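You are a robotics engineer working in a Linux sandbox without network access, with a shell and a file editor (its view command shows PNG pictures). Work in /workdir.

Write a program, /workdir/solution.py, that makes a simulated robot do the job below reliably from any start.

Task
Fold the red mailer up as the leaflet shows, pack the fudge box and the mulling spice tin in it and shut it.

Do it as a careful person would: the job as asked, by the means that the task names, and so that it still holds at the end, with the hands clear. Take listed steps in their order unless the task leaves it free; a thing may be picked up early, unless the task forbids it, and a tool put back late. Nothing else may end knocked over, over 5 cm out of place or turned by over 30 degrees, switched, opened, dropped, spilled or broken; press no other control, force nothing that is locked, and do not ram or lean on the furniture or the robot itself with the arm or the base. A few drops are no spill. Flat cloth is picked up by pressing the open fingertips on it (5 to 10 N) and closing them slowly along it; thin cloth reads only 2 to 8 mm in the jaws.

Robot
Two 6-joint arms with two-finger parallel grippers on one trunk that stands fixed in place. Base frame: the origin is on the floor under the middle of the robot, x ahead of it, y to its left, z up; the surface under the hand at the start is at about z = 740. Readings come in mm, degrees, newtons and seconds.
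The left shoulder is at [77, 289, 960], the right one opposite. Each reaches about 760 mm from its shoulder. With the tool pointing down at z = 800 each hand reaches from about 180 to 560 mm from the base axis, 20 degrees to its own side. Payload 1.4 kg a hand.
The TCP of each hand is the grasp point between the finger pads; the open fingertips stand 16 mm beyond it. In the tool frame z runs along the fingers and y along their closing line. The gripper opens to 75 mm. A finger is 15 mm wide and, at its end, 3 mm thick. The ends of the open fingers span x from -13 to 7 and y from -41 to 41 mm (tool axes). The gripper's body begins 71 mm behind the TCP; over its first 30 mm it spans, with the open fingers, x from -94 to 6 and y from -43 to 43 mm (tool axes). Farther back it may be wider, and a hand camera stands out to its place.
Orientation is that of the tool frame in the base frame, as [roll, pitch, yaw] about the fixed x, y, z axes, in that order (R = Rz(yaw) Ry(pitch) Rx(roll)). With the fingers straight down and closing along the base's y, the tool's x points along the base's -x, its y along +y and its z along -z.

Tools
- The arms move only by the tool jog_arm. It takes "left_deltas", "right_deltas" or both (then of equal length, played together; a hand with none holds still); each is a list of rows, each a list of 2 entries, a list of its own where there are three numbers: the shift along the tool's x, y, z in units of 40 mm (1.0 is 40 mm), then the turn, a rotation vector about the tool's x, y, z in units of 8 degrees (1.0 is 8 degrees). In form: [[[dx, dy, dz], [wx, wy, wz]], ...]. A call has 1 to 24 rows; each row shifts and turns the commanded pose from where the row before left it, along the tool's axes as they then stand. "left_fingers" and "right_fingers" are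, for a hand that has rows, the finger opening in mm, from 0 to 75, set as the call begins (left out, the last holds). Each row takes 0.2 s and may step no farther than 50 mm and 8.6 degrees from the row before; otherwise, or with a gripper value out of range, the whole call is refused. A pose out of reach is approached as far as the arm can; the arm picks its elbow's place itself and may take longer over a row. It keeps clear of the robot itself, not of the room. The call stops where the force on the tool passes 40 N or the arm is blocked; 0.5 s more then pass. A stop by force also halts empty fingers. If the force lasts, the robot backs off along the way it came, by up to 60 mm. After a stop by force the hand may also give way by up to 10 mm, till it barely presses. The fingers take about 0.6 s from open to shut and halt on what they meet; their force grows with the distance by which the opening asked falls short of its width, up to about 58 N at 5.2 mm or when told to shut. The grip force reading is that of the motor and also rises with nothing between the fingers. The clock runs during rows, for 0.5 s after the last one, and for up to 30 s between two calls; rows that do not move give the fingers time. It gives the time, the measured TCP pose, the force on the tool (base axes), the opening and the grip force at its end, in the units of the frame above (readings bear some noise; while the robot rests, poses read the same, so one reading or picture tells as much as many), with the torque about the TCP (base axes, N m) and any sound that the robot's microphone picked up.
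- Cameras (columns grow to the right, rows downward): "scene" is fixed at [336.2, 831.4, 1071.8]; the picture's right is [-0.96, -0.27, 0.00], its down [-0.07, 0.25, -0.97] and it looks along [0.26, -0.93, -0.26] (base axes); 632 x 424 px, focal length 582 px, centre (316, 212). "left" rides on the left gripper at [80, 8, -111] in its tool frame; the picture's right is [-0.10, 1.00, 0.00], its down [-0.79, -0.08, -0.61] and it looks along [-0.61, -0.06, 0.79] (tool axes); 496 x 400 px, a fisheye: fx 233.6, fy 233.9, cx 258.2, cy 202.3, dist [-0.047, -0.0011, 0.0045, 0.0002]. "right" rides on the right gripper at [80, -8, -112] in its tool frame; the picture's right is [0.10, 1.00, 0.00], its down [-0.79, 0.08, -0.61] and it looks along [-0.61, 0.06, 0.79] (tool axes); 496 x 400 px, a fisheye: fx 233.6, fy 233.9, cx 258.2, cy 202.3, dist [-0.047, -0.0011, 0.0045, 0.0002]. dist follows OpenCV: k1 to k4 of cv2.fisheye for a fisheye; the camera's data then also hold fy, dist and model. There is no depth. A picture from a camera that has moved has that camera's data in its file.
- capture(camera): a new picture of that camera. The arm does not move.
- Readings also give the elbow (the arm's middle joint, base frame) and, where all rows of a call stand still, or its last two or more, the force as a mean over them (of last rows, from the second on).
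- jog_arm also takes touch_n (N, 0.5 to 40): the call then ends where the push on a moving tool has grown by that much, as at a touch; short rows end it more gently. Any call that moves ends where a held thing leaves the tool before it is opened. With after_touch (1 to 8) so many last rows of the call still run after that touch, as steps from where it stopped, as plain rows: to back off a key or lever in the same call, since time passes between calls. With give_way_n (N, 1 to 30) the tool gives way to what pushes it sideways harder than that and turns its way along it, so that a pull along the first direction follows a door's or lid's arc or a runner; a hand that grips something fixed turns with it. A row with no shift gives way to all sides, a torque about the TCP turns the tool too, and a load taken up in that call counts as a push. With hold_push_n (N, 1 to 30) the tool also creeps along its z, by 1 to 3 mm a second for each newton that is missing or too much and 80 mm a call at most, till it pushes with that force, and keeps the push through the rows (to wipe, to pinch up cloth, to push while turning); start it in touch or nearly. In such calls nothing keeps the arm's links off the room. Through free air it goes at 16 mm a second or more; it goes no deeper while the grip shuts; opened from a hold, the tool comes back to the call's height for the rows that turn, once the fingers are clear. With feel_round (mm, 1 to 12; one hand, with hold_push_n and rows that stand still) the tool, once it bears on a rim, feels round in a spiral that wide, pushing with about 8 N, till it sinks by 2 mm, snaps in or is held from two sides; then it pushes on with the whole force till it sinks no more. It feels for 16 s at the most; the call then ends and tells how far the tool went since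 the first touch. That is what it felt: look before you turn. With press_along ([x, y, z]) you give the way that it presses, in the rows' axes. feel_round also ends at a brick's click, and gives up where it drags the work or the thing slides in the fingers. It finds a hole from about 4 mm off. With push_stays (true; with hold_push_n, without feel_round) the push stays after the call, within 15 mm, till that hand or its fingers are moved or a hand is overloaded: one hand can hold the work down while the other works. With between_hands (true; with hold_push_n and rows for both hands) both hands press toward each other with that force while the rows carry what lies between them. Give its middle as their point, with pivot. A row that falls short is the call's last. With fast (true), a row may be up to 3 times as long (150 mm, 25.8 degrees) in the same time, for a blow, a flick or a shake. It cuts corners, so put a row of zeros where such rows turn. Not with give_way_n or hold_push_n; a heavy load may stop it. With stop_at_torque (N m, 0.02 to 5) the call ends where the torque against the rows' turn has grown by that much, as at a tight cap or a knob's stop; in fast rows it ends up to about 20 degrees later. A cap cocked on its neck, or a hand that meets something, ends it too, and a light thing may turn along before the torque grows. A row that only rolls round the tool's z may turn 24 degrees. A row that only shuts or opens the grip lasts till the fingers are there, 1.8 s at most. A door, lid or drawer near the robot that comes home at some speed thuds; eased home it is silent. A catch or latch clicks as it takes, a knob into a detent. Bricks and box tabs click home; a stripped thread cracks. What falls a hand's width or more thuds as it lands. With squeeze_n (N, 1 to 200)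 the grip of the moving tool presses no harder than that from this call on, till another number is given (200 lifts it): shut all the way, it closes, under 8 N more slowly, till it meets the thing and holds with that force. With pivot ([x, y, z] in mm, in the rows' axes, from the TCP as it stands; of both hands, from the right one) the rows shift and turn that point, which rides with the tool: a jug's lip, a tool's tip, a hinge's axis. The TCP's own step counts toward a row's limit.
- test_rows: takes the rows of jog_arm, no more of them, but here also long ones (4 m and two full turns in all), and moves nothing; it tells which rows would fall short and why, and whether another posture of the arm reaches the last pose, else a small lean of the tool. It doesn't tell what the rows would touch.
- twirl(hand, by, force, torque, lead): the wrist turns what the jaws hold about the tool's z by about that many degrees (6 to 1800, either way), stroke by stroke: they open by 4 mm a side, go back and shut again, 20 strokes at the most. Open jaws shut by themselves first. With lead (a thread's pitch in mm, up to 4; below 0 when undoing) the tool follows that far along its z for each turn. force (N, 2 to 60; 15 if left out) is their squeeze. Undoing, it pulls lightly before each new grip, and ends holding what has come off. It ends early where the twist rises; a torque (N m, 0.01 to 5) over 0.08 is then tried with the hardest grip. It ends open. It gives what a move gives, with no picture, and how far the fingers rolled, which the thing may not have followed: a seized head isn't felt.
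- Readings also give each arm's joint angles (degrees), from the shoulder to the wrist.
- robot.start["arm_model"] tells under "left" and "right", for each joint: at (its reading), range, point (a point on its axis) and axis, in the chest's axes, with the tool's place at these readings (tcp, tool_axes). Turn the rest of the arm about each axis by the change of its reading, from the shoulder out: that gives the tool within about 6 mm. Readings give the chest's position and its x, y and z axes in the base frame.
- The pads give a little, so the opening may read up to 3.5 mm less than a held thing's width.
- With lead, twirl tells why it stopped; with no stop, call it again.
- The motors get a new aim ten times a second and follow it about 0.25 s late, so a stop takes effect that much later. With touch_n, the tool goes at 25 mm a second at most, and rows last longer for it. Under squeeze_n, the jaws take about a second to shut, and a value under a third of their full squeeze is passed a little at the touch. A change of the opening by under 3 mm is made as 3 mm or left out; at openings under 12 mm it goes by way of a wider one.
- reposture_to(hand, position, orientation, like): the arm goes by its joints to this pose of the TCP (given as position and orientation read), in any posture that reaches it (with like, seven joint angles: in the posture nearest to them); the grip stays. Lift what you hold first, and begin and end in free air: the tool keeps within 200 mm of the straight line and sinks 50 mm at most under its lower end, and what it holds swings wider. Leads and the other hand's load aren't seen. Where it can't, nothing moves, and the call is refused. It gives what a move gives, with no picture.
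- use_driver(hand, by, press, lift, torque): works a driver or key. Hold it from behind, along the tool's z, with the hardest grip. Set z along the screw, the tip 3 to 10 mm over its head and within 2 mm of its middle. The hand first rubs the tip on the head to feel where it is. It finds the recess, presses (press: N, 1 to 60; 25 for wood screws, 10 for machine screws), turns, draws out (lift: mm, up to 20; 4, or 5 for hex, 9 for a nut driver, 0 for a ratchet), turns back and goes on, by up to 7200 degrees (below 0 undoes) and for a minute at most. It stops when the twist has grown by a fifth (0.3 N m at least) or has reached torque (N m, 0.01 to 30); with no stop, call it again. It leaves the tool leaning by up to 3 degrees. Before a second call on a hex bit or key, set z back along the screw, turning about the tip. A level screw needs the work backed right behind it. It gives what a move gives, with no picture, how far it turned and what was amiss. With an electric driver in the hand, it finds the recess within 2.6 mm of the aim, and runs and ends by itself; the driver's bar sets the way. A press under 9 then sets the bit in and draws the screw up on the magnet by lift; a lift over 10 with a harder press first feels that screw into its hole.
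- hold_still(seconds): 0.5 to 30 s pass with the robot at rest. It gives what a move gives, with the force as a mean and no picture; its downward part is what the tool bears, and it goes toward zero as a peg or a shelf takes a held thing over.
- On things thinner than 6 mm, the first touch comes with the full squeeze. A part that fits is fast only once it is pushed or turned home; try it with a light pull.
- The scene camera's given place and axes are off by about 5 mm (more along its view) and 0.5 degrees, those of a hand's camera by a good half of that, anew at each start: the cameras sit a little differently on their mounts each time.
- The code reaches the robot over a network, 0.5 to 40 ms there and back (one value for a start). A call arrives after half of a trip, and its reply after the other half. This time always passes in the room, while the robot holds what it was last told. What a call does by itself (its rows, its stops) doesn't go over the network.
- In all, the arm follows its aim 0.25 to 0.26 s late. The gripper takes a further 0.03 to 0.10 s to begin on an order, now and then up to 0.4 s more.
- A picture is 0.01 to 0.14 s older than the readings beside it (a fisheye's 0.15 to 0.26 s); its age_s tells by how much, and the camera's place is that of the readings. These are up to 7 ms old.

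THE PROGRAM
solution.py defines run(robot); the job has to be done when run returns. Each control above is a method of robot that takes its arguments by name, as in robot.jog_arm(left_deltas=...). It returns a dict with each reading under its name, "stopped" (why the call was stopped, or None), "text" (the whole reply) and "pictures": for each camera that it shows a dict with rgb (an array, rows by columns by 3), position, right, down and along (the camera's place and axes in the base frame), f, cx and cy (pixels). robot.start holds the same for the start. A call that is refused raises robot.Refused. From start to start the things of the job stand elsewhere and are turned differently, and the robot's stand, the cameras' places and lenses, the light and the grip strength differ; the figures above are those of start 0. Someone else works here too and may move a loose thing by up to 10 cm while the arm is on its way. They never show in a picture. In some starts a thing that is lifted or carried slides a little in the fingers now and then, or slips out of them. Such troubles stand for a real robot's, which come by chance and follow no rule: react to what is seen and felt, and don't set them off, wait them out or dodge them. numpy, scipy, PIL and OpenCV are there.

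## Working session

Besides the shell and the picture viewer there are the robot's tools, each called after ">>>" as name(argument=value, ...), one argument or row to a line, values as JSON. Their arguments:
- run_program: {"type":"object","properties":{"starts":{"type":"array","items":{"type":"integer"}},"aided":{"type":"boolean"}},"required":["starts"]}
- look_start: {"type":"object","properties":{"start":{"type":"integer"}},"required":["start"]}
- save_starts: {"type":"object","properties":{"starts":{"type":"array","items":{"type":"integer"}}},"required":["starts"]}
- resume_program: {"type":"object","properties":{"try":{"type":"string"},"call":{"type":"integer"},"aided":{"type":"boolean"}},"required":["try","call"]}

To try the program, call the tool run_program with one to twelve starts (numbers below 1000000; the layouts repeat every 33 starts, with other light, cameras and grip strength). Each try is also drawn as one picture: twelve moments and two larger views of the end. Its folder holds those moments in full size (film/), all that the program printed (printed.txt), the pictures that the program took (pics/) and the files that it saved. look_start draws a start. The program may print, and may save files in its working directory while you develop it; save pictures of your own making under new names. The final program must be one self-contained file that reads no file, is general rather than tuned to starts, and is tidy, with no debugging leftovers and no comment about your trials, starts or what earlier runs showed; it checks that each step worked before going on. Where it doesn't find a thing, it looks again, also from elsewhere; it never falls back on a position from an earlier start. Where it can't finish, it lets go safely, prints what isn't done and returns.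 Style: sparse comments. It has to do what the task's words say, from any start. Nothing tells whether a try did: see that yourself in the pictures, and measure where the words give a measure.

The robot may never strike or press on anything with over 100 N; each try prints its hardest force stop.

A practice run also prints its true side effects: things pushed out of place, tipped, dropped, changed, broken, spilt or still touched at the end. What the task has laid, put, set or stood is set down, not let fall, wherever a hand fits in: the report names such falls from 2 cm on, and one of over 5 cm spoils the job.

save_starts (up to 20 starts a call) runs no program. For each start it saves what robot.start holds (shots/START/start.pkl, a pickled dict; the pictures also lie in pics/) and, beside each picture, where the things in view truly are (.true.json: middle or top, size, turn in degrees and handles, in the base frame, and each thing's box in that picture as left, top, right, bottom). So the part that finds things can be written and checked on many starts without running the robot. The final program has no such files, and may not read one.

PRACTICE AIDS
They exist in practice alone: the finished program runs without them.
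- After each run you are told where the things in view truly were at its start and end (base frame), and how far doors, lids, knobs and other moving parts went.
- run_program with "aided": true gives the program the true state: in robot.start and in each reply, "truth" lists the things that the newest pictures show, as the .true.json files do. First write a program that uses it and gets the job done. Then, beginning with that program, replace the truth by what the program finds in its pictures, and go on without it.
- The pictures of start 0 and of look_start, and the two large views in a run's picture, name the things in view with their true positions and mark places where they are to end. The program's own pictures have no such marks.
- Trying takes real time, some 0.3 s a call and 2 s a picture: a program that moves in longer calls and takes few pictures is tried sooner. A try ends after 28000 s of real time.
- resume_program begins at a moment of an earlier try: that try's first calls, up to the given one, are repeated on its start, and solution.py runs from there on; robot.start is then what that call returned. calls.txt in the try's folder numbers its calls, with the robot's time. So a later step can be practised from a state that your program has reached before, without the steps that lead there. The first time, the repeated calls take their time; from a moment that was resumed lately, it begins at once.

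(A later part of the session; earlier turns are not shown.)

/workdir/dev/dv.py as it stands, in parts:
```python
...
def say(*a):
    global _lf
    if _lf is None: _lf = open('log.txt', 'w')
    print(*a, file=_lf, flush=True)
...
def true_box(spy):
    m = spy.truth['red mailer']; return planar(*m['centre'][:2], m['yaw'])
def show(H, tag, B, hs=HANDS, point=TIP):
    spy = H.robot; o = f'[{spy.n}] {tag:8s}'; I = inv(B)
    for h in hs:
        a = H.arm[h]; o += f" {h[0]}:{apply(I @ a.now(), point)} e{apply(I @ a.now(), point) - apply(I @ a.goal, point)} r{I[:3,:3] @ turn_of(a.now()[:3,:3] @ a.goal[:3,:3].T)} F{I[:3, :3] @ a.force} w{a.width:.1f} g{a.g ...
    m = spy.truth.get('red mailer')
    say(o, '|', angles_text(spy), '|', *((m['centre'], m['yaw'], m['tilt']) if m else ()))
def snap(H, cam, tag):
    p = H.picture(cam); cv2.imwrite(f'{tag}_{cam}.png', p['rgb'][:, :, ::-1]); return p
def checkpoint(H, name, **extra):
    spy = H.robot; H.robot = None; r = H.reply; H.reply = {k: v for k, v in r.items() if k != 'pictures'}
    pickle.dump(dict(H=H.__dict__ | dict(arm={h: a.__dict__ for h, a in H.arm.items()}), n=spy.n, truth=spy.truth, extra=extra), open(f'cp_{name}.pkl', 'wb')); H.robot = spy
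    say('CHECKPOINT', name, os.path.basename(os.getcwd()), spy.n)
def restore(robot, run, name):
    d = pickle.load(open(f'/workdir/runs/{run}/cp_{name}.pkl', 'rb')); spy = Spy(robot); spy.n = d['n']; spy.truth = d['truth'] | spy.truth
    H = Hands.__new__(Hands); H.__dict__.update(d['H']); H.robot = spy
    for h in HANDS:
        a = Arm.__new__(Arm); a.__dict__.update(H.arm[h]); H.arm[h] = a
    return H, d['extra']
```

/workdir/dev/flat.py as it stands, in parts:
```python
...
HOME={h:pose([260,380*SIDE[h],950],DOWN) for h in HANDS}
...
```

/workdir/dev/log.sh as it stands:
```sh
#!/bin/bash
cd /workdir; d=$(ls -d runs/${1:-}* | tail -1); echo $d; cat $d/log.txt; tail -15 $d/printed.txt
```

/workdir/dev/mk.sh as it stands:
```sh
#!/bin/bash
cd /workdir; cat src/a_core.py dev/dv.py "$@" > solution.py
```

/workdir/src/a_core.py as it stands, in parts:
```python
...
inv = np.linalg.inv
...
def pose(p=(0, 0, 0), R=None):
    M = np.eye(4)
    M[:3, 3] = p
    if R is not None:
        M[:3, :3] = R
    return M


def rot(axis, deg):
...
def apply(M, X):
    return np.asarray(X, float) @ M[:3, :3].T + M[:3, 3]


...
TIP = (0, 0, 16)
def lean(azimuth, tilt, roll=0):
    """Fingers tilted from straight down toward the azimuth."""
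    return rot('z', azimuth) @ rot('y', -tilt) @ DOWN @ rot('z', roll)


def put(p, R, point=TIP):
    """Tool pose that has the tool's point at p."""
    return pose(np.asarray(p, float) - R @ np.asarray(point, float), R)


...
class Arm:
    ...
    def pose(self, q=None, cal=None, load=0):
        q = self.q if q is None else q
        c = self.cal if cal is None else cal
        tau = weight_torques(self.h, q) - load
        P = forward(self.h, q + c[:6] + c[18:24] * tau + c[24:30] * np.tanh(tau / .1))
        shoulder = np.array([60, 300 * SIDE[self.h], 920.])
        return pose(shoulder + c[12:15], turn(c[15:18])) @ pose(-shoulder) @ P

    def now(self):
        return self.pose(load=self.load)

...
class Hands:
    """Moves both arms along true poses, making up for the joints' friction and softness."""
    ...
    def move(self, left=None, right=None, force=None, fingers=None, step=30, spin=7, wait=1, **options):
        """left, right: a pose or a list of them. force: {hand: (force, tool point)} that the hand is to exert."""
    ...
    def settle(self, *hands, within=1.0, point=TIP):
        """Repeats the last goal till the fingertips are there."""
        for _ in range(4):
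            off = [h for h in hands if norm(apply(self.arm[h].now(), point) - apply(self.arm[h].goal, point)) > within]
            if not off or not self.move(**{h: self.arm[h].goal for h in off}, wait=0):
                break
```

>>> resume_program(
  try="013_start13",
  call=31,
  aided=true,
)

```text
start 13: the program ran to its end; ended at 193 s after 51 calls; force stops 0; side effects: none; picture: runs/018_start13/film.png
truly, at the start (base frame, mm): red mailer middle [406.0, 78.0, 741.0], turned -74.0 degrees; fudge box middle [277.0, 409.0, 749.0], turned -10.0 degrees; red mailer inside top [410.0, 79.0, 743.0], turned -74.0 degrees; mulling spice tin middle [468.0, -221.0, 749.0], turned 7.0 degrees; red mailer left inner wall middle [351.0, 264.0, 741.0], turned to 0.0 degrees (shut 90.0, open 0.0); red mailer right front ear middle [356.0, -57.0, 741.0], turned to -0.0 degrees (shut 90.0, open 0.0); red mailer left wall top middle [361.0, 232.0, 741.0], turned to 0.0 degrees (shut 90.0, open 0.0); red mailer left outer wall middle [371.0, 198.0, 741.0], turned to -0.0 degrees (shut 90.0, open 0.0); red mailer right outer wall middle [442.0, -42.0, 741.0], turned to -0.0 degrees (shut 90.0, open 0.0); red mailer front wall middle [322.0, 53.0, 741.0], turned to 0.0 degrees (shut 90.0, open 0.0); red mailer right wall top middle [452.0, -75.0, 741.0], turned to 0.0 degrees (shut 90.0, open 0.0); red mailer left back ear middle [457.0, 213.0, 741.0], turned to 0.0 degrees (shut 90.0, open 0.0); red mailer left front ear middle [291.0, 164.0, 741.0], turned to -0.0 degrees (shut 90.0, open 0.0); red mailer right inner wall middle [461.0, -108.0, 741.0], turned to 0.0 degrees (shut 90.0, open 0.0); red mailer left lid wing middle [544.0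, 229.0, 741.0], turned to 0.0 degrees (shut 90.0, open 0.0); red mailer right back ear middle [522.0, -7.0, 741.0], turned to 0.0 degrees (shut 90.0, open 0.0)
truly, at the end (base frame, mm): red mailer middle [442.0, 93.0, 742.0], turned -73.0 degrees; fudge box middle [277.0, 409.0, 749.0], turned -10.0 degrees; red mailer inside top [446.0, 94.0, 743.0], turned -73.0 degrees; red mailer front wall middle [360.0, 67.0, 750.0], turned to 16.9 degrees (shut 90.0, open 0.0); red mailer left front ear middle [327.0, 178.0, 750.0], turned to 0.0 degrees (shut 90.0, open 0.0); red mailer left outer wall middle [406.0, 212.0, 742.0], turned to 0.0 degrees (shut 90.0, open 0.0); red mailer left wall top middle [395.0, 246.0, 742.0], turned to -0.0 degrees (shut 90.0, open 0.0); red mailer right front ear middle [394.0, -42.0, 750.0], turned to 0.0 degrees (shut 90.0, open 0.0); red mailer back wall middle [527.0, 119.0, 742.0], turned to -0.4 degrees (shut 90.0, open 0.0); red mailer left inner wall middle [385.0, 278.0, 742.0], turned to -0.0 degrees (shut 90.0, open 0.0); red mailer left back ear middle [491.0, 228.0, 742.0], turned to 0.0 degrees (shut 90.0, open 0.0); red mailer right outer wall middle [479.0, -27.0, 742.0], turned to 0.0 degrees (shut 90.0, open 0.0); red mailer right wall top middle [489.0, -60.0, 742.0], turned to -0.0 degrees (shut 90.0, open 0.0); red mailer right back ear middle [559.0, 8.0, 742.0], turned to 0.0 degrees (shut 90.0, open 0.0); red mailer right inner wall middle [499.0, -93.0, 742.0], turned to -0.0 degrees (shut 90.0, open 0.0); red mailer lid middle [609.0, 144.0, 742.0], turned to -0.2 degrees (shut 90.0, open 0.0)
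truly, parts that move: red mailer left inner wall turns from 90 (shut) to 0 (open) degrees: 0 at the start, 0 to 0 on the way, -0 at the end; red mailer right front ear turns from 90 (shut) to 0 (open) degrees: -0 at the start, -0 to -0 on the way, 0 at the end; red mailer left wall top turns from 90 (shut) to 0 (open) degrees: 0 at the start, 0 to 0 on the way, -0 at the end; red mailer left outer wall turns from 90 (shut) to 0 (open) degrees: -0 at the start, -0 to 0.4 on the way, 0 at the end; red mailer right outer wall turns from 90 (shut) to 0 (open) degrees: -0 at the start, -0 to 0.2 on the way, 0 at the end; red mailer front wall turns from 90 (shut) to 0 (open) degrees: 0 at the start, 0 to 53.3 on the way, 16.9 at the end; red mailer right wall top turns from 90 (shut) to 0 (open) degrees: 0 at the start, 0 to 0 on the way, -0 at the end; red mailer left back ear turns from 90 (shut) to 0 (open) degrees: 0 at the start, 0 to 0 on the way, 0 at the end
```

```bash
cd /workdir; dev/log.sh
```

```text
runs/018_start13
[37] land     l:[-38.5 -51.9   1.9] e[ 1.5 -2.9 -1.1] r[-0.9 -0.6 -0. ] F[ 0.9  0.1 22.5] w74.9 g0 |  | [406.0, 78.0, 741.0] -74.0 0
[38] sq       l:[-37.  -52.9   3.1] e[3.  0.  0.3] r[-0.4 -0.3 -0.1] F[ 1.2  1.6 19.7] w67.1 g13 |  | [405.0, 78.0, 742.0] -73.0 0
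[39] a        l:[-37.8 -58.4   4.9] e[-0.8  2.8 -4. ] r[ 0.2  0.  -0.3] F[-1.  -0.2 14.6] w46.8 g0 | F=10 | [406.0, 78.0, 742.0] -74.0 0
[41] away     l:[-39.6 -50.3  91.4] e[0.4 0.7 1.4] r[ 0.2 -0.7  0.3] F[ 0.3  0.1 -0.9] w74.9 g0 | F=10 | [406.0, 78.0, 742.0] -73.0 0
[45] land     l:[-37.5 -50.9   2.9] e[ 2.5 -1.9 -0.1] r[-0.9 -0.9  0.3] F[ 0.8 -1.  20.9] w74.9 g1 | F=10 | [406.0, 78.0, 742.0] -73.0 0
[46] sq       l:[-38.3 -54.    2.6] e[ 1.7 -0.9 -0.2] r[-0.6 -0.3  0. ] F[ 1.5  1.5 21. ] w66.7 g10 | F=10 | [405.0, 78.0, 742.0] -73.0 0
[47] a        l:[-39.  -56.3   5.3] e[-0.7  0.9 -0.6] r[0.4 0.7 0.1] F[ 1.1 -0.4 19.2] w58.1 g15 | F=53 | [406.0, 78.0, 741.0] -73.0 0
[48] a30      l:[-38.7 -57.5   5.8] e[-0.4 -3.3  2.7] r[-1.   0.1  0.3] F[ 1.7  0.8 10.5] w57.7 g11 | F=43 | [406.0, 78.0, 741.0] -73.0 0
[49] a20      l:[-38.9 -58.3   5.2] e[-0.6 -4.3  2.2] r[-1.2  0.1  0.1] F[ 2.   0.6 10.2] w57.7 g12 | F=33 | [406.0, 78.0, 741.0] -73.0 0
[50] a10      l:[-38.7 -59.1   4.9] e[-0.5 -4.9  1.9] r[-1.  -0.2  0. ] F[ 1.6  0.8 10.2] w57.3 g10 | F=23 | [406.0, 78.0, 742.0] -73.0 0
[51] a0       l:[-38.9 -60.7   4.2] e[-0.7 -5.9  1.2] r[-1.4 -0.  -0.2] F[ 1.3 -0.4 10. ] w55.8 g8 | F=14 | [406.0, 78.0, 742.0] -73.0 0
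[52] a-10     l:[-39.9 -68.3   6.6] e[-1.6 -9.7  4.4] r[-2.7 -0.1  0.2] F[ 1.4 -0.6 13.2] w46.4 g12 | F=16 | [404.0, 78.0, 742.0] -73.0 0
[53] a-10     l:[-40.5 -68.1   5.9] e[ -2.2 -13.9   2.9] r[-2.9  0.5  0. ] F[ 0.1 -4.5 17.2] w46.0 g11 | F=16 | [404.0, 78.0, 742.0] -73.0 0
[54] a0       l:[-40.5 -67.9   7.7] e[ -2.2 -13.9   4.7] r[-2.2  1.  -0.2] F[ 0.2 -3.6 15.8] w46.0 g11 | F=25 | [404.0, 78.0, 742.0] -73.0 0
[55] a0       l:[-40.7 -67.8   7.6] e[ -2.5 -13.8   4.6] r[-2.3  1.  -0.2] F[ 1.4 -4.1 18.1] w46.0 g10 | F=25 | [404.0, 78.0, 742.0] -73.0 0
CHECKPOINT up 018_start13 55
[57] grasp    l:[-39.7 -57.7  24.5] e[ 0.3 -1.2  4. ] r[-0.4  0.2 -0.1] F[-0.2 -1.7  1.9] w21.1 g12 | F=35 | [440.0, 91.0, 741.0] -73.0 0
[58] to90     l:[-39.7 -58.9  26.9] e[ 0.3 -2.4  6.4] r[ 0.5  0.2 -0.3] F[-0.5 -2.6  5.5] w17.2 g12 | F=37 | [441.0, 91.0, 741.0] -73.0 0
[60] open     l:[-40.1 -55.9  15.6] e[-0.1  0.6 -4.9] r[-0.4 -0.1  0.2] F[-0.9 -0.6  0.4] w74.9 g0 | F=23 | [441.0, 91.0, 742.0] -73.0 0
[61] away     l:[-41.4 -56.7  88.8] e[-1.4 -0.2 -1.7] r[-0.2  0.2  0.1] F[-0.7 -0.4  0.3] w74.9 g0 | F=23 | [441.0, 91.0, 742.0] -73.0 0
[62] 20s      l:[-41.4 -56.7  88.8] e[-1.4 -0.2 -1.7] r[-0.2  0.2  0.1] F[-0.7 -0.4  0.3] w74.9 g0 | F=23 | [441.0, 91.0, 742.0] -73.0 0
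[65] grasp    l:[-40.4 -63.1  17.5] e[-0.4 -1.7 -2.4] r[-0.3  0.2 -0.1] F[-0.8 -0.6  1.2] w35.9 g0 | F=17 | [441.0, 91.0, 742.0] -73.0 0
[66] to110    l:[-40.9 -48.   18. ] e[-0.9  2.  -1.4] r[ 0.2 -0.1  0.2] F[-0.2 -0.4  0.9] w0.0 g0 | F=17 | [441.0, 91.0, 742.0] -73.0 0
[68] open     l:[-39.6 -50.4  19.7] e[ 0.4 -0.4  0.4] r[-0.2 -0.1 -0. ] F[-0.7 -0.7 -0.3] w74.5 g0 | F=17 | [441.0, 91.0, 742.0] -73.0 0
[69] away     l:[-40.8 -48.9  88.6] e[-0.8  1.1 -0.7] r[-0.2  0.3  0.2] F[-0.1 -0.7 -0.8] w74.5 g0 | F=17 | [441.0, 91.0, 742.0] -73.0 0
[70] 20s      l:[-40.8 -48.9  88.6] e[-0.8  1.1 -0.7] r[-0.2  0.3  0.2] F[-0.1 -0.7 -0.8] w74.5 g0 | F=17 | [441.0, 91.0, 742.0] -73.0 0
[73] grasp    l:[-40.8 -62.8  18.9] e[-0.8 -1.4 -1. ] r[-0.4  0.2 -0.3] F[-0.4 -0.9  1.2] w35.9 g0 | F=17 | [441.0, 92.0, 742.0] -73.0 0
[74] to125    l:[-40.7 -44.5  14. ] e[-0.7  1.1 -3. ] r[ 0.4 -0.1  0.3] F[-2.1 -1.3  0.1] w0.0 g0 | F=17 | [441.0, 92.0, 742.0] -73.0 0
[76] open     l:[-41.7 -56.2  27.3] e[ -1.7 -10.6  10.2] r[-2.7  0.8  0.4] F[-1.6 -2.5  2.9] w74.5 g0 | F=17 | [442.0, 92.0, 741.0] -73.0 0
[77] away     l:[-18.8 -23.9  69.8] e[ 21.2  21.7 -17.3] r[ 5.4 -5.2  0.1] F[1.  1.2 0.2] w74.9 g0 | F=17 | [442.0, 92.0, 741.0] -73.0 0
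[78] 20s      l:[-18.8 -23.9  69.8] e[ 21.2  21.7 -17.3] r[ 5.4 -5.2  0.1] F[1.  1.2 0.2] w74.9 g0 | F=17 | [442.0, 92.0, 741.0] -73.0 0
[81] grasp    l:[-42.  -62.7  16.9] e[-2.  -1.3 -2.9] r[-0.7  0.4  0. ] F[-0.6 -0.8  1.2] w36.3 g0 | F=17 | [442.0, 93.0, 742.0] -73.0 0
```

```bash
cd /workdir; cat > dev/e4.py <<'E'
def run(robot):
    H,x=restore(robot,'013_start13','cal'); B=x['B']; h='left'; arm=H.arm[h]; spy=H.robot
    R0=lean(0,0,0); sg=np.sign(R0[1,1]); X=-60
    far=lambda:(0,arm.width/2*sg,16)
    P=lambda p,a:B@put(p,rot('x',-a)@R0,far())
    F=lambda n:{h:(np.array([0,0,-n]),far())}
    N=18; wall=lambda:spy.truth['front wall']['now']
    H.move(left=P([X,-50,80],-2.8))
    for k,end in enumerate((35,42,42,42)):
        p=np.array([X,-49,3.]); B=true_box(spy)
        H.move(left=P(p+[0,0,10],-2.8),step=20); H.settle(h)
        H.move(left=P(p+[0,0,-2],-2.8),step=5); H.move(left=P(p,-2.8),force=F(N))
        H.move(left=P(p,-2.8),force=F(N),fingers={h:0},squeeze_n=14,wait=8)
        p=apply(inv(B)@arm.now(),far()); p[2]=3
        H.move(left=[P(p,a) for a in np.arange(3,end,7)]+[P(p,end)],force=F(N),spin=8,wait=0); show(H,f'a',B,[h],far())
        H.move(left=pose([0,0,20])@arm.now(),fingers={h:75},step=8)
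        H.move(left=P([X,-51,90],-2.8)); show(H,'away',B,[h],far())
        if wall()>19: break
    B=true_box(spy); Rr=lean(150,35,0); q=np.array([60,35,3.])
    H.move(right=B@put(q+[0,0,60],Rr),fingers={'right':0},squeeze_n=200); H.move(right=B@put(q+[0,0,-3],Rr),step=10); H.move(right=B@put(q,Rr),force={'right':([0,0,-20],TIP)}); show(H,'hold',B,['right'])
    checkpoint(H,'up',B=B)
    R=rot('x',30)@R0; near=(0,-37.5*sg,16)
    A=lambda t,r:B@put([X,-56.5-r*np.cos(np.radians(t)),1.5+r*np.sin(np.radians(t))],R,near)
    H.move(left=A(40,110)); H.move(left=A(5,72)); H.move(left=A(8,55),step=8); show(H,'under',B,[h],near); t0=8
    for end in (45,70,90,110,130,150,165,175):
        H.move(left=[A(t,50) for t in np.arange(t0,end,8)]+[A(end,50)]); show(H,f'to{end}',B,[h],near)
        snap(H,'scene',f'g{end}')
        t0=max(8,end*.35-10)
        H.move(left=[A(t,50) for t in np.arange(end,t0,-8)]+[A(t0,50)]); show(H,f'back',B,[h],near)
    H.robot.hold_still(seconds=30); show(H,'30s',B,[h])
    H.robot.hold_still(seconds=30); show(H,'30s',B,[h])
    snap(H,'scene','f')
E
dev/mk.sh dev/flat.py dev/e4.py
```

```text
(no output)
```

>>> resume_program(
  try="013_start13",
  call=31,
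  aided=true,
)

```text
start 13: the program ran to its end; ended at 204 s after 48 calls; force stops 0; side effects: gift box is still touched; picture: runs/019_start13/film.png
truly, at the start (base frame, mm): red mailer middle [406.0, 78.0, 741.0], turned -74.0 degrees; fudge box middle [277.0, 409.0, 749.0], turned -10.0 degrees; red mailer inside top [410.0, 79.0, 743.0], turned -74.0 degrees; mulling spice tin middle [468.0, -221.0, 749.0], turned 7.0 degrees; red mailer left inner wall middle [351.0, 264.0, 741.0], turned to 0.0 degrees (shut 90.0, open 0.0); red mailer right front ear middle [356.0, -57.0, 741.0], turned to -0.0 degrees (shut 90.0, open 0.0); red mailer left wall top middle [361.0, 232.0, 741.0], turned to 0.0 degrees (shut 90.0, open 0.0); red mailer left outer wall middle [371.0, 198.0, 741.0], turned to -0.0 degrees (shut 90.0, open 0.0); red mailer right outer wall middle [442.0, -42.0, 741.0], turned to -0.0 degrees (shut 90.0, open 0.0); red mailer front wall middle [322.0, 53.0, 741.0], turned to 0.0 degrees (shut 90.0, open 0.0); red mailer right wall top middle [452.0, -75.0, 741.0], turned to 0.0 degrees (shut 90.0, open 0.0); red mailer left back ear middle [457.0, 213.0, 741.0], turned to 0.0 degrees (shut 90.0, open 0.0); red mailer left front ear middle [291.0, 164.0, 741.0], turned to -0.0 degrees (shut 90.0, open 0.0); red mailer right inner wall middle [461.0, -108.0, 741.0], turned to 0.0 degrees (shut 90.0, open 0.0); red mailer left lid wing middle [544.0, 229.0, 741.0], turned to 0.0 degrees (shut 90.0, open 0.0); red mailer right back ear middle [522.0, -7.0, 741.0], turned to 0.0 degrees (shut 90.0, open 0.0)
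truly, at the end (base frame, mm): red mailer middle [416.0, 88.0, 741.0], turned -81.0 degrees; fudge box middle [277.0, 409.0, 749.0], turned -10.0 degrees; red mailer inside top [420.0, 89.0, 743.0], turned -81.0 degrees; mulling spice tin middle [468.0, -221.0, 749.0], turned 7.0 degrees; red mailer right outer wall middle [436.0, -35.0, 742.0], turned to 0.0 degrees (shut 90.0, open 0.0); red mailer front wall middle [332.0, 74.0, 755.0], turned to 24.7 degrees (shut 90.0, open 0.0); red mailer right back ear middle [520.0, -11.0, 742.0], turned to 0.0 degrees (shut 90.0, open 0.0); red mailer left front ear middle [314.0, 188.0, 754.0], turned to 0.0 degrees (shut 90.0, open 0.0); red mailer back wall middle [503.0, 103.0, 741.0], turned to 0.0 degrees (shut 90.0, open 0.0); red mailer right wall top middle [442.0, -70.0, 742.0], turned to -0.0 degrees (shut 90.0, open 0.0); red mailer right front ear middle [352.0, -39.0, 754.0], turned to 0.0 degrees (shut 90.0, open 0.0); red mailer right inner wall middle [448.0, -103.0, 742.0], turned to -0.0 degrees (shut 90.0, open 0.0); red mailer left outer wall middle [396.0, 211.0, 742.0], turned to -0.0 degrees (shut 90.0, open 0.0); red mailer right lid wing middle [606.0, 13.0, 742.0], turned to 0.0 degrees (shut 90.0, open 0.0); red mailer left wall top middle [390.0, 246.0, 742.0], turned to 0.0 degrees (shut 90.0, open 0.0); red mailer lid middle [588.0, 117.0, 742.0], turned to -0.0 degrees (shut 90.0, open 0.0)
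truly, parts that move: red mailer left inner wall turns from 90 (shut) to 0 (open) degrees: 0 at the start, 0 to 0 on the way, -0 at the end; red mailer right front ear turns from 90 (shut) to 0 (open) degrees: -0 at the start, -0 to -0 on the way, 0 at the end; red mailer left wall top turns from 90 (shut) to 0 (open) degrees: 0 at the start, 0 to 0 on the way, 0 at the end; red mailer left outer wall turns from 90 (shut) to 0 (open) degrees: -0 at the start, -0 to -0 on the way, -0 at the end; red mailer right outer wall turns from 90 (shut) to 0 (open) degrees: -0 at the start, -0 to 0.1 on the way, 0 at the end; red mailer front wall turns from 90 (shut) to 0 (open) degrees: 0 at the start, 0 to 54.6 on the way, 24.7 at the end; red mailer right wall top turns from 90 (shut) to 0 (open) degrees: 0 at the start, 0 to 0 on the way, -0 at the end; red mailer left back ear turns from 90 (shut) to 0 (open) degrees: 0 at the start, 0 to 0 on the way, 0 at the end
```

```bash
cd /workdir; dev/log.sh
```

```text
runs/019_start13
[37] a        l:[-58.3 -55.1   4.3] e[-2.   2.4 -1.8] r[ 0.5  0.3 -0.2] F[-1.2  1.1 15.6] w56.2 g0 | F=11 | [406.0, 78.0, 741.0] -73.0 0
[39] away     l:[-58.7 -50.1  91.4] e[1.3 0.9 1.4] r[ 0.2 -0.5  0.1] F[0.1 0.5 0.1] w74.9 g0 | F=11 | [405.0, 78.0, 742.0] -73.0 0
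[44] a        l:[-58.7 -58.5   4.9] e[-1.1  0.6  0.5] r[ 0.8  0.4 -0.1] F[ 0.3 -1.4 19.2] w57.7 g12 | F=55 | [403.0, 77.0, 741.0] -73.0 0
[46] away     l:[-58.8 -50.1  90.9] e[1.2 0.9 0.9] r[ 0.2 -0.4  0.1] F[0.6 1.  0.6] w74.9 g0 | F=23 | [403.0, 77.0, 742.0] -73.0 0
[49] hold     r:[60.9 34.2  8.5] e[ 0.9 -0.8  5.5] r[-0.1 -0.2 -0. ] F[ 1.1 -4.8 26.3] w0.0 g42 | F=23 | [404.0, 78.0, 741.0] -73.0 0
CHECKPOINT up 019_start13 49
[52] under    l:[ -60.7 -111.9    8.6] e[-0.7 -0.9 -0.5] r[-0.  -0.  -0.1] F[-0.2 -0.7  0.3] w74.9 g0 | F=23 | [404.0, 78.0, 741.0] -73.0 0
[53] to45     l:[-61.1 -97.9  32.6] e[-1.1 -6.1 -4.3] r[-1.5 -0.1 -0. ] F[ 0.5 -1.8 -3.3] w74.9 g1 | F=38 | [404.0, 78.0, 741.0] -73.0 0
[55] back     l:[ -61.1 -108.1    6.2] e[-1.1 -2.  -2.2] r[-0.3  0.4 -0.1] F[-0.1  0.9  1.1] w74.9 g0 | F=24 | [404.0, 78.0, 741.0] -73.0 0
[56] to70     l:[-64.3 -85.9  42.4] e[ -4.3 -12.3  -6.1] r[-2.9  0.6 -0.4] F[-0.2 -2.9 -2.5] w74.9 g1 | F=48 | [407.0, 81.0, 741.0] -75.0 0
[58] back     l:[ -61.2 -105.9   12.8] e[-1.2 -1.  -1.3] r[-0.2  0.1 -0.1] F[0.5 0.3 0.3] w74.9 g0 | F=24 | [407.0, 81.0, 741.0] -75.0 0
[59] to90     l:[-68.  -69.   47.3] e[ -8.  -12.5  -4.2] r[-3.3  1.8 -0.7] F[-1.8 -3.3 -0.8] w74.9 g0 | F=52 | [415.0, 88.0, 741.0] -81.0 0
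[61] back     l:[ -56.6 -102.2   19.8] e[3.4 0.9 0. ] r[ 0.3 -1.  -0.1] F[-0.2 -0.   0.8] w74.9 g0 | F=25 | [416.0, 88.0, 741.0] -81.0 0
[62] to110    l:[-56.7 -37.3  51.1] e[3.3 2.1 2.6] r[ 0.6 -0.5  0.2] F[ 1.5 -0.  -0.4] w74.9 g0 | F=25 | [416.0, 88.0, 741.0] -81.0 0
[64] back     l:[-57.9 -98.7  26.5] e[2.1 1.8 1.1] r[ 0.3 -0.4  0.1] F[ 0.4 -0.4  0.1] w74.9 g0 | F=25 | [416.0, 88.0, 741.0] -81.0 0
[65] to130    l:[-57.6 -19.8  42.8] e[2.4 4.6 3. ] r[ 0.6 -0.3  0.2] F[-1.  -0.1 -0.4] w74.9 g0 | F=25 | [416.0, 88.0, 741.0] -81.0 0
[67] back     l:[-59.1 -96.7  30.4] e[ 0.9  0.5 -0.1] r[ 0.2 -0.1  0.2] F[0.2 0.8 1.6] w74.9 g0 | F=25 | [416.0, 88.0, 741.0] -81.0 0
[68] to150    l:[-59.5 -14.9  37.6] e[ 0.5 -1.7 11.1] r[ 0.6 -0.4 -0.4] F[-2.8 -5.5  6.2] w74.9 g0 | F=25 | [416.0, 88.0, 741.0] -81.0 0
[70] back     l:[-59.4 -91.7  32.7] e[ 0.6  1.7 -2.6] r[ 0.2 -0.1 -0.1] F[ 0.1  0.5 -0.3] w74.9 g0 | F=25 | [416.0, 88.0, 741.0] -81.0 0
[71] to165    l:[-56.1  -7.1  34.9] e[ 3.9  1.1 20.4] r[ 2.5 -1.  -0.1] F[ -8.9 -14.4  15.3] w74.5 g0 | F=25 | [416.0, 88.0, 741.0] -81.0 0
[73] back     l:[-57.3 -90.4  35.6] e[ 2.7 -0.3 -2.9] r[ 0.1 -0.3  0.2] F[-0.8  0.6  0.1] w74.9 g0 | F=25 | [416.0, 88.0, 741.0] -81.0 0
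[74] to175    l:[-48.    7.9  31. ] e[12.  14.6 25.1] r[ 5.  -3.3  1.1] F[ -7.2 -11.4  14.8] w74.9 g0 | F=25 | [416.0, 88.0, 741.0] -81.0 0
[76] back     l:[-62.1 -88.9  37.2] e[-2.1 -1.1 -3.3] r[-0.2  0.6 -0.1] F[0.1 0.1 0.1] w74.9 g0 | F=25 | [416.0, 88.0, 741.0] -81.0 0
[77] 30s      l:[-61.9 -56.4  55.8] e[-1.9 -1.1 -3.4] r[-0.2  0.6 -0.1] F[0.1 0.1 0.1] w74.9 g0 | F=25 | [416.0, 88.0, 741.0] -81.0 0
[78] 30s      l:[-61.9 -56.4  55.8] e[-1.9 -1.1 -3.4] r[-0.2  0.6 -0.1] F[0.1 0.1 0.1] w74.9 g0 | F=25 | [416.0, 88.0, 741.0] -81.0 0
```

```bash
cd /workdir; cat > dev/e4.py <<'E'
def run(robot):
    H,x=restore(robot,'019_start13','up'); B=x['B']; h='left'; arm=H.arm[h]; spy=H.robot
    R0=lean(0,0,0); sg=np.sign(R0[1,1]); X=-25
    Rr=lean(165,35,0); q=np.array([60,35,3.])
    H.move(right=B@put(q+[0,0,30],Rr)); q=np.array([X,48,3.]); H.move(left=B@put([-80,-130,90],R0))
    H.move(right=B@put(q+[0,0,30],Rr)); H.move(right=B@put(q+[0,0,-1],Rr),step=10); H.move(right=B@put(q,Rr),force={'right':([0,0,-22],TIP)}); show(H,'hold',B,['right'])
    R=rot('x',30)@R0; near=(0,-12.5*sg,16)
    A=lambda t,r:B@put([X,-56.5-r*np.cos(np.radians(t)),1.5+r*np.sin(np.radians(t))],R,near)
    H.move(left=A(40,110),fingers={h:25}); H.move(left=A(5,72)); H.move(left=A(8,55),step=8); show(H,'under',B,[h],near); t0=8
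    for end in (60,80,100,120,140,160,175):
        H.move(left=[A(t,48) for t in np.arange(t0,end,8)]+[A(end,48)],force={h:(B[:3,:3]@[0,3*np.sin(np.radians(end)),3*np.cos(np.radians(end))],near)},wait=3); show(H,f'to{end}',B,[h],near)
        snap(H,'scene',f'g{end}')
        t0=max(8,end*.35-10)
        H.move(left=[A(t,48) for t in np.arange(end,t0,-8)]+[A(t0,48)]); show(H,f'back',B,[h],near)
    H.robot.hold_still(seconds=30); show(H,'30s',B,[h])
    H.robot.hold_still(seconds=30); show(H,'30s',B,[h])
    snap(H,'scene','f')
E
dev/mk.sh dev/flat.py dev/e4.py
```

```text
(no output)
```

>>> resume_program(
  try="019_start13",
  call=49,
  aided=true,
)

```text
start 13: the program ran to its end; ended at 182 s after 32 calls; force stops 0; side effects: gift box is still touched; picture: runs/020_start13/film.png
truly, at the start (base frame, mm): red mailer middle [406.0, 78.0, 741.0], turned -74.0 degrees; fudge box middle [277.0, 409.0, 749.0], turned -10.0 degrees; red mailer inside top [410.0, 79.0, 743.0], turned -74.0 degrees; mulling spice tin middle [468.0, -221.0, 749.0], turned 7.0 degrees; red mailer left inner wall middle [351.0, 264.0, 741.0], turned to 0.0 degrees (shut 90.0, open 0.0); red mailer right front ear middle [356.0, -57.0, 741.0], turned to -0.0 degrees (shut 90.0, open 0.0); red mailer left wall top middle [361.0, 232.0, 741.0], turned to 0.0 degrees (shut 90.0, open 0.0); red mailer left outer wall middle [371.0, 198.0, 741.0], turned to -0.0 degrees (shut 90.0, open 0.0); red mailer right outer wall middle [442.0, -42.0, 741.0], turned to -0.0 degrees (shut 90.0, open 0.0); red mailer front wall middle [322.0, 53.0, 741.0], turned to 0.0 degrees (shut 90.0, open 0.0); red mailer right wall top middle [452.0, -75.0, 741.0], turned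 to 0.0 degrees (shut 90.0, open 0.0); red mailer left back ear middle [457.0, 213.0, 741.0], turned to 0.0 degrees (shut 90.0, open 0.0); red mailer left front ear middle [291.0, 164.0, 741.0], turned to -0.0 degrees (shut 90.0, open 0.0); red mailer right inner wall middle [461.0, -108.0, 741.0], turned to 0.0 degrees (shut 90.0, open 0.0); red mailer left lid wing middle [544.0, 229.0, 741.0], turned to 0.0 degrees (shut 90.0, open 0.0); red mailer right back ear middle [522.0, -7.0, 741.0], turned to 0.0 degrees (shut 90.0, open 0.0)
truly, at the end (base frame, mm): red mailer middle [404.0, 78.0, 741.0], turned -73.0 degrees; fudge box middle [277.0, 409.0, 749.0], turned -10.0 degrees; red mailer inside top [408.0, 80.0, 743.0], turned -73.0 degrees; mulling spice tin middle [468.0, -221.0, 749.0], turned 7.0 degrees; red mailer back wall middle [489.0, 104.0, 741.0], turned to 0.0 degrees (shut 90.0, open 0.0); red mailer left back ear middle [454.0, 214.0, 742.0], turned to 0.0 degrees (shut 90.0, open 0.0); red mailer left outer wall middle [368.0, 198.0, 742.0], turned to 0.0 degrees (shut 90.0, open 0.0); red mailer lid middle [571.0, 129.0, 741.0], turned to -0.0 degrees (shut 90.0, open 0.0); red mailer front wall middle [323.0, 54.0, 754.0], turned to 22.7 degrees (shut 90.0, open 0.0); red mailer right back ear middle [520.0, -7.0, 742.0], turned to 0.0 degrees (shut 90.0, open 0.0); red mailer right outer wall middle [440.0, -41.0, 742.0], turned to 0.0 degrees (shut 90.0, open 0.0); red mailer left wall top middle [358.0, 231.0, 742.0], turned to -0.0 degrees (shut 90.0, open 0.0); red mailer left lid wing middle [541.0, 230.0, 742.0], turned to 0.0 degrees (shut 90.0, open 0.0); red mailer left front ear middle [290.0, 164.0, 753.0], turned to 0.0 degrees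 (shut 90.0, open 0.0); red mailer right lid wing middle [602.0, 28.0, 742.0], turned to 0.0 degrees (shut 90.0, open 0.0); red mailer right wall top middle [451.0, -75.0, 742.0], turned to -0.0 degrees (shut 90.0, open 0.0)
truly, parts that move: red mailer left inner wall turns from 90 (shut) to 0 (open) degrees: 0 at the start, 0 to 0 on the way, -0 at the end; red mailer right front ear turns from 90 (shut) to 0 (open) degrees: -0 at the start, -0 to -0 on the way, 0 at the end; red mailer left wall top turns from 90 (shut) to 0 (open) degrees: 0 at the start, 0 to 0 on the way, -0 at the end; red mailer left outer wall turns from 90 (shut) to 0 (open) degrees: -0 at the start, -0 to -0 on the way, 0 at the end; red mailer right outer wall turns from 90 (shut) to 0 (open) degrees: -0 at the start, -0 to 0.1 on the way, 0 at the end; red mailer front wall turns from 90 (shut) to 0 (open) degrees: 0 at the start, 0 to 54.6 on the way, 22.7 at the end; red mailer right wall top turns from 90 (shut) to 0 (open) degrees: 0 at the start, 0 to 0 on the way, -0 at the end; red mailer left back ear turns from 90 (shut) to 0 (open) degrees: 0 at the start, 0 to 0 on the way, 0 at the end
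```

```bash
cd /workdir; dev/log.sh
```

```text
runs/020_start13
   ! 54 ['right hand out of reach, approached as far as the arm can: row 2 (row 2: the arm would meet the other arm; short by 11.0 mm and 2.0 degrees)']
[54] hold     r:[-29.4  55.   16.5] e[-4.4  7.  13.5] r[2.6 1.2 0.5] F[-0.1  1.7 13. ] w0.0 g42 | F=23 | [404.0, 78.0, 741.0] -73.0 0
   ! 55 ['left hand out of reach, approached as far as the arm can: row 1 (row 1: the arm would meet the other arm; short by 15.0 mm and 6.0 degrees)']
   ! 56 ['left hand out of reach, approached as far as the arm can: row 1 (row 1: the arm would meet the other arm; short by 23.0 mm and 2.0 degrees)']
   ! 57 ['left hand out of reach, approached as far as the arm can: row 1 (row 1: the arm would meet the other arm; short by 15.0 mm and 3.0 degrees)']
[57] under    l:[ -79.9 -144.1   91.3] e[-54.9 -33.2  82.2] r[-30.3  -0.4   0. ] F[ 1.6  1.  -0.2] w35.9 g0 | F=23 | [404.0, 78.0, 741.0] -73.0 0
   ! 58 ['left hand out of reach, approached as far as the arm can: row 1 (row 1: the arm would meet the other arm; short by 18.0 mm and 5.0 degrees)']
[58] to60     l:[ -79.6 -146.    91.2] e[-54.6 -65.5  48.1] r[-30.7  -0.6   0. ] F[ 0.7  0.4 -0.3] w26.9 g0 | F=23 | [404.0, 78.0, 741.0] -73.0 0
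   ! 60 ['left hand out of reach, approached as far as the arm can: row 1 (row 1: the arm would meet the other arm; short by 26.0 mm and 3.0 degrees)']
[60] back     l:[ -80.  -144.    91.3] e[-55.  -40.4  80.7] r[-30.3  -0.5   0.1] F[ 1.4 -0.2 -0.5] w24.2 g0 | F=23 | [404.0, 78.0, 741.0] -73.0 0
   ! 61 ['left hand out of reach, approached as far as the arm can: row 1 (row 1: the arm would meet the other arm; short by 19.0 mm and 5.0 degrees)']
[61] to80     l:[ -79.7 -146.1   91.3] e[-54.7 -81.3  42.5] r[-30.6  -0.5   0. ] F[ 0.9 -0.2 -0.4] w24.2 g0 | F=23 | [404.0, 78.0, 741.0] -73.0 0
   ! 63 ['left hand out of reach, approached as far as the arm can: row 1 (row 1: the arm would meet the other arm; short by 26.0 mm and 3.0 degrees)']
[63] back     l:[ -80.1 -144.    91.3] e[-55.1 -41.8  75. ] r[-30.3  -0.4   0. ] F[ 1.3  1.1 -0.2] w24.2 g0 | F=23 | [404.0, 78.0, 741.0] -73.0 0
   ! 64 ['left hand out of reach, approached as far as the arm can: row 1 (row 1: the arm would meet the other arm; short by 19.0 mm and 4.0 degrees)']
[64] to100    l:[ -79.7 -145.9   91.4] e[-54.7 -97.7  42.6] r[-30.6  -0.4  -0.1] F[ 1.4  1.  -0.1] w24.2 g0 | F=23 | [404.0, 78.0, 741.0] -73.0 0
   ! 66 ['left hand out of reach, approached as far as the arm can: row 1 (row 1: the arm would meet the other arm; short by 21.0 mm and 2.0 degrees)']
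[66] back     l:[ -80.1 -144.1   91.3] e[-55.1 -44.1  69.5] r[-30.3  -0.4   0. ] F[0.9 0.8 0.2] w24.2 g0 | F=23 | [404.0, 78.0, 741.0] -73.0 0
   ! 67 ['left hand out of reach, approached as far as the arm can: row 3 (row 3: the arm would meet the other arm; short by 4.0 mm and 0.0 degrees)']
[67] to120    l:[ -76.  -115.8  100.6] e[-51.  -83.3  57.5] r[-28.4  -1.5   0.6] F[-0.3 -0.9  0.6] w24.2 g0 | F=23 | [404.0, 78.0, 741.0] -73.0 0
   ! 69 ['left hand out of reach, approached as far as the arm can: row 4 (row 4: the arm would meet the other arm; short by 7.0 mm and 0.0 degrees)']
[69] back     l:[ -84.9 -130.3  118.6] e[-59.9 -33.1  91.7] r[-29.3   0.5   0.3] F[ 0.2 -0.1 -0.1] w24.2 g0 | F=23 | [404.0, 78.0, 741.0] -73.0 0
   ! 70 ['left hand out of reach, approached as far as the arm can: row 7 (row 7: the arm would meet the other arm; short by 4.0 mm and 0.0 degrees)']
[70] to140    l:[-69.8 -75.3 137.1] e[-44.8 -55.6 104.7] r[-27.4  -3.1   0.5] F[-0.7 -1.3  0.5] w24.2 g0 | F=23 | [404.0, 78.0, 741.0] -73.0 0
   ! 72 ['left hand out of reach, approached as far as the arm can: row 12 (row 12: the arm would meet the other arm; short by 7.0 mm and 0.0 degrees)']
[72] back     l:[ -76.8 -133.7  174. ] e[-51.8 -39.9 142.3] r[-28.3  -1.2  -0.1] F[0.8 0.2 0.9] w24.2 g0 | F=23 | [404.0, 78.0, 741.0] -73.0 0
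   ! 73 ['left hand out of reach, approached as far as the arm can: row 1 (row 1: the arm would meet the other arm; short by 9.0 mm and 1.0 degrees)']
[73] to160    l:[ -76.8 -133.7  174.3] e[ -51.8 -122.3  156.3] r[-28.1  -1.1  -0.3] F[ 0.8 -0.2  0.1] w24.2 g0 | F=23 | [404.0, 78.0, 741.0] -73.0 0
[75] back     l:[ -79.2 -202.4  232.9] e[ -54.2 -112.6  196.9] r[-26.7  -1.3  -0.1] F[0.1 0.6 0.8] w24.2 g0 | F=23 | [404.0, 78.0, 741.0] -73.0 0
   ! 76 ['left hand out of reach, approached as far as the arm can: row 15 (row 15: the arm would meet the other arm; short by 4.0 mm and 0.0 degrees)']
[76] to175    l:[ -72.2 -138.2  181.2] e[ -47.2 -129.6  175.6] r[-28.7  -2.4   0.1] F[0.6 0.6 0.5] w24.2 g0 | F=23 | [404.0, 78.0, 741.0] -73.0 0
[78] back     l:[ -80.4 -189.3  247.1] e[ -55.4 -102.7  208.1] r[-27.1  -1.   -0.3] F[0.2 0.1 0.2] w24.2 g0 | F=23 | [404.0, 78.0, 741.0] -73.0 0
[79] 30s      l:[ -80.4 -176.8  247.7] e[ -55.4 -101.   202.5] r[-27.1  -1.   -0.3] F[0.2 0.1 0.2] w24.2 g0 | F=23 | [404.0, 78.0, 741.0] -73.0 0
[80] 30s      l:[ -80.4 -176.8  247.7] e[ -55.4 -101.   202.5] r[-27.1  -1.   -0.3] F[0.2 0.1 0.2] w24.2 g0 | F=23 | [404.0, 78.0, 741.0] -73.0 0
```

```bash
cd /workdir
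cat > dev/e4.py <<'E'
def run(robot):
    H,x=restore(robot,'019_start13','up'); B=x['B']; h='left'; arm=H.arm[h]; spy=H.robot
    R0=lean(0,0,0); sg=np.sign(R0[1,1]); X=-35; wall=lambda:spy.truth['front wall']['now']
    H.move(right=pose([0,0,80])@H.arm['right'].now()); H.move(right=HOME['right'])
    G=lambda t,r=42:B@pose([0,-56.5,1.5],rot('x',90-t))@put([X,0,r],R0,(0,0,0))
    R=rot('x',32)@R0; near=(0,-15*sg,16); th=np.radians(wall())
    e=np.array([X,-56.5-63.5*np.cos(th),1.5+63.5*np.sin(th)]); d=R[:,2]; L=(e[2]-5)/-d[2]
    tipp=e+d*L+[0,-3,0]
    H.move(left=B@put(tipp-d*60,R,near),fingers={h:30}); H.move(left=B@put(tipp-[0,6,0],R,near),step=10); H.move(left=B@put(tipp,R,near)); show(H,'under',B,[h],near)
    H.move(left=G(58,63.5-L+16),fingers={h:0},squeeze_n=20,step=6,wait=8); show(H,'grasp',B,[h]); snap(H,'scene','g')
    t0=58
    for end in (70,90,110,125,135):
        try: H.move(left=[G(t) for t in np.linspace(t0,end,6)],force={h:([0,0,-4],TIP)},wait=2); show(H,f'to{end}',B,[h])
        except Trouble: say('reach'); break
        snap(H,'scene',f'g{end}')
        back=max(58,end-35)
        H.move(left=[G(t) for t in np.linspace(end,back,5)],fingers={h:75},wait=4); show(H,'open',B,[h])
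        H.robot.hold_still(seconds=10); show(H,'10s',B,[h])
        B=true_box(spy); t0=max(58,wall()); H.move(left=G(t0)); H.move(fingers={h:0},squeeze_n=20,wait=10); show(H,'grasp',B,[h])
    checkpoint(H,'up',B=B)
    snap(H,'scene','f')
E
dev/mk.sh dev/flat.py dev/e4.py
```

```text
(no output)
```

>>> resume_program(
  try="019_start13",
  call=49,
  aided=true,
)

```text
start 13: the program ran to its end; ended at 181 s after 32 calls; force stops 0; side effects: none; picture: runs/021_start13/film.png
truly, at the start (base frame, mm): red mailer middle [406.0, 78.0, 741.0], turned -74.0 degrees; fudge box middle [277.0, 409.0, 749.0], turned -10.0 degrees; red mailer inside top [410.0, 79.0, 743.0], turned -74.0 degrees; mulling spice tin middle [468.0, -221.0, 749.0], turned 7.0 degrees; red mailer left inner wall middle [351.0, 264.0, 741.0], turned to 0.0 degrees (shut 90.0, open 0.0); red mailer right front ear middle [356.0, -57.0, 741.0], turned to -0.0 degrees (shut 90.0, open 0.0); red mailer left wall top middle [361.0, 232.0, 741.0], turned to 0.0 degrees (shut 90.0, open 0.0); red mailer left outer wall middle [371.0, 198.0, 741.0], turned to -0.0 degrees (shut 90.0, open 0.0); red mailer right outer wall middle [442.0, -42.0, 741.0], turned to -0.0 degrees (shut 90.0, open 0.0); red mailer front wall middle [322.0, 53.0, 741.0], turned to 0.0 degrees (shut 90.0, open 0.0); red mailer right wall top middle [452.0, -75.0, 741.0], turned to 0.0 degrees (shut 90.0, open 0.0); red mailer left back ear middle [457.0, 213.0, 741.0], turned to 0.0 degrees (shut 90.0, open 0.0); red mailer left front ear middle [291.0, 164.0, 741.0], turned to -0.0 degrees (shut 90.0, open 0.0); red mailer right inner wall middle [461.0, -108.0, 741.0], turned to 0.0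 degrees (shut 90.0, open 0.0); red mailer left lid wing middle [544.0, 229.0, 741.0], turned to 0.0 degrees (shut 90.0, open 0.0); red mailer right back ear middle [522.0, -7.0, 741.0], turned to 0.0 degrees (shut 90.0, open 0.0)
truly, at the end (base frame, mm): red mailer middle [431.0, 90.0, 742.0], turned -76.0 degrees; fudge box middle [277.0, 409.0, 749.0], turned -10.0 degrees; red mailer inside top [435.0, 91.0, 743.0], turned -76.0 degrees; mulling spice tin middle [468.0, -221.0, 749.0], turned 7.0 degrees; red mailer front wall middle [347.0, 69.0, 749.0], turned to 13.4 degrees (shut 90.0, open 0.0); red mailer left front ear middle [320.0, 181.0, 748.0], turned to 0.0 degrees (shut 90.0, open 0.0); red mailer left outer wall middle [401.0, 212.0, 742.0], turned to 0.0 degrees (shut 90.0, open 0.0); red mailer right front ear middle [376.0, -42.0, 748.0], turned to 0.0 degrees (shut 90.0, open 0.0); red mailer left wall top middle [392.0, 245.0, 742.0], turned to -0.0 degrees (shut 90.0, open 0.0); red mailer back wall middle [517.0, 112.0, 742.0], turned to -0.3 degrees (shut 90.0, open 0.0); red mailer right outer wall middle [462.0, -31.0, 742.0], turned to 0.0 degrees (shut 90.0, open 0.0); red mailer left inner wall middle [384.0, 279.0, 742.0], turned to -0.0 degrees (shut 90.0, open 0.0); red mailer left back ear middle [487.0, 223.0, 742.0], turned to 0.0 degrees (shut 90.0, open 0.0); red mailer right wall top middle [471.0, -65.0, 742.0], turned to -0.0 degrees (shut 90.0, open 0.0); red mailer right back ear middle [544.0, 0.0, 742.0], turned to 0.0 degrees (shut 90.0, open 0.0); red mailer right inner wall middle [479.0, -98.0, 742.0], turned to -0.0 degrees (shut 90.0, open 0.0)
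truly, parts that move: red mailer left inner wall turns from 90 (shut) to 0 (open) degrees: 0 at the start, 0 to 0 on the way, -0 at the end; red mailer right front ear turns from 90 (shut) to 0 (open) degrees: -0 at the start, -0 to -0 on the way, 0 at the end; red mailer left wall top turns from 90 (shut) to 0 (open) degrees: 0 at the start, 0 to 0 on the way, -0 at the end; red mailer left outer wall turns from 90 (shut) to 0 (open) degrees: -0 at the start, -0 to -0 on the way, 0 at the end; red mailer right outer wall turns from 90 (shut) to 0 (open) degrees: -0 at the start, -0 to -0 on the way, 0 at the end; red mailer front wall turns from 90 (shut) to 0 (open) degrees: 0 at the start, 0 to 22.9 on the way, 13.4 at the end; red mailer right wall top turns from 90 (shut) to 0 (open) degrees: 0 at the start, 0 to 0 on the way, -0 at the end; red mailer left back ear turns from 90 (shut) to 0 (open) degrees: 0 at the start, 0 to 0 on the way, 0 at the end
```

```bash
cd /workdir; dev/log.sh
```

```text
runs/021_start13
[54] under    l:[ -38.7 -104.8    3.7] e[-3.7  0.2 -1.3] r[0.1 0.5 0.1] F[ 0.2 -0.9 -0.3] w30.0 g0 | F=23 | [403.0, 78.0, 742.0] -73.0 0
[55] grasp    l:[-33.5 -78.   35. ] e[ 1.5 -1.   0.7] r[-0.  -0.2 -0.4] F[ 0.2 -0.  -0.7] w0.0 g41 | F=23 | [431.0, 84.0, 742.0] -74.0 0
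[57] to70     l:[-38.6 -72.9  16.3] e[-3.6 -7.5 -9.7] r[-2.2  0.2  0.5] F[-0.5 -0.6  0.2] w0.0 g41 | F=13 | [431.0, 85.0, 742.0] -74.0 0
[59] open     l:[-35.9 -68.4  26.6] e[-0.9  1.8  3.1] r[ 0.4  0.2 -0.1] F[0.3 0.7 1.8] w74.9 g0 | B=-1 F=10 | [410.0, 83.0, 750.0] -70.0 9
[60] 10s      l:[-35.9 -68.4  26.6] e[-0.9  1.8  3.1] r[ 0.4  0.2 -0.1] F[0.3 0.7 1.8] w74.9 g0 | B=-1 F=10 | [409.0, 83.0, 751.0] -70.0 9
[62] grasp    l:[-35.4 -68.8  22.1] e[-0.4  1.5 -1.5] r[-0.3 -0.   0.7] F[-1.  -0.5  1.7] w32.8 g0 | B=-1 F=12 | [418.0, 86.0, 742.0] -69.0 0
[63] to90     l:[-39.6 -60.8  18.4] e[-4.6 -4.3 -9.1] r[-1.2  0.6  0. ] F[-1.  -0.8  0.1] w0.0 g3 | F=17 | [414.0, 85.0, 742.0] -70.0 0
[65] open     l:[-34.7 -70.6  24.3] e[ 0.3 -0.3  0.7] r[-0.2 -0.  -0. ] F[ 0.2 -0.1  2.9] w74.9 g0 | F=12 | [413.0, 85.0, 753.0] -70.0 12
[66] 10s      l:[-34.7 -70.6  24.3] e[ 0.3 -0.3  0.7] r[-0.2 -0.  -0. ] F[ 0.2 -0.1  2.9] w74.9 g0 | F=12 | [413.0, 85.0, 753.0] -70.0 12
[68] grasp    l:[-35.3 -71.1  22.5] e[-0.3 -0.8 -1. ] r[0.  0.2 0.4] F[-0.8 -0.8  1.7] w35.9 g0 | F=11 | [422.0, 85.0, 742.0] -71.0 0
[69] to110    l:[-36.1 -45.1  15. ] e[ -1.1   2.5 -10.9] r[0.4 0.1 0.1] F[-1.5 -1.3  0.2] w0.0 g2 | F=17 | [421.0, 87.0, 742.0] -72.0 0
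[71] open     l:[-33.5 -61.8  28.2] e[1.5 1.5 1.6] r[ 0.3 -0.2  0. ] F[1.2 0.8 0.4] w74.9 g0 | F=15 | [421.0, 87.0, 742.0] -72.0 0
[72] 10s      l:[-33.5 -61.8  28.2] e[1.5 1.5 1.6] r[ 0.3 -0.2  0. ] F[1.2 0.8 0.4] w74.9 g0 | F=15 | [421.0, 87.0, 742.0] -72.0 0
[74] grasp    l:[-34.7 -68.3  23.1] e[ 0.3  2.  -0.4] r[ 0.4 -0.4 -0. ] F[ 0.6 -0.7  1.3] w35.1 g0 | F=13 | [430.0, 86.0, 743.0] -75.0 2
[75] to125    l:[-34.4 -35.1   8.5] e[  0.6   6.5 -14.3] r[ 1.6 -0.8 -0.3] F[-1.5 -1.4  0.4] w0.0 g0 | F=17 | [426.0, 86.0, 742.0] -75.0 0
[77] open     l:[-36.6 -57.7  25.4] e[-1.6 -1.2 -2.1] r[-0.2  0.   0.3] F[ 0.8  1.  -0.5] w74.9 g0 | F=17 | [430.0, 89.0, 742.0] -75.0 0
[78] 10s      l:[-36.6 -57.7  25.4] e[-1.6 -1.2 -2.1] r[-0.2  0.   0.3] F[ 0.8  1.  -0.5] w74.9 g0 | F=17 | [430.0, 89.0, 742.0] -75.0 0
[80] grasp    l:[-37.  -69.8  22.7] e[-2.   0.5 -0.8] r[0.1 0.2 0.2] F[-0.1 -0.8  1.6] w35.9 g0 | F=13 | [431.0, 90.0, 742.0] -76.0 0
reach
CHECKPOINT up 021_start13 80
```

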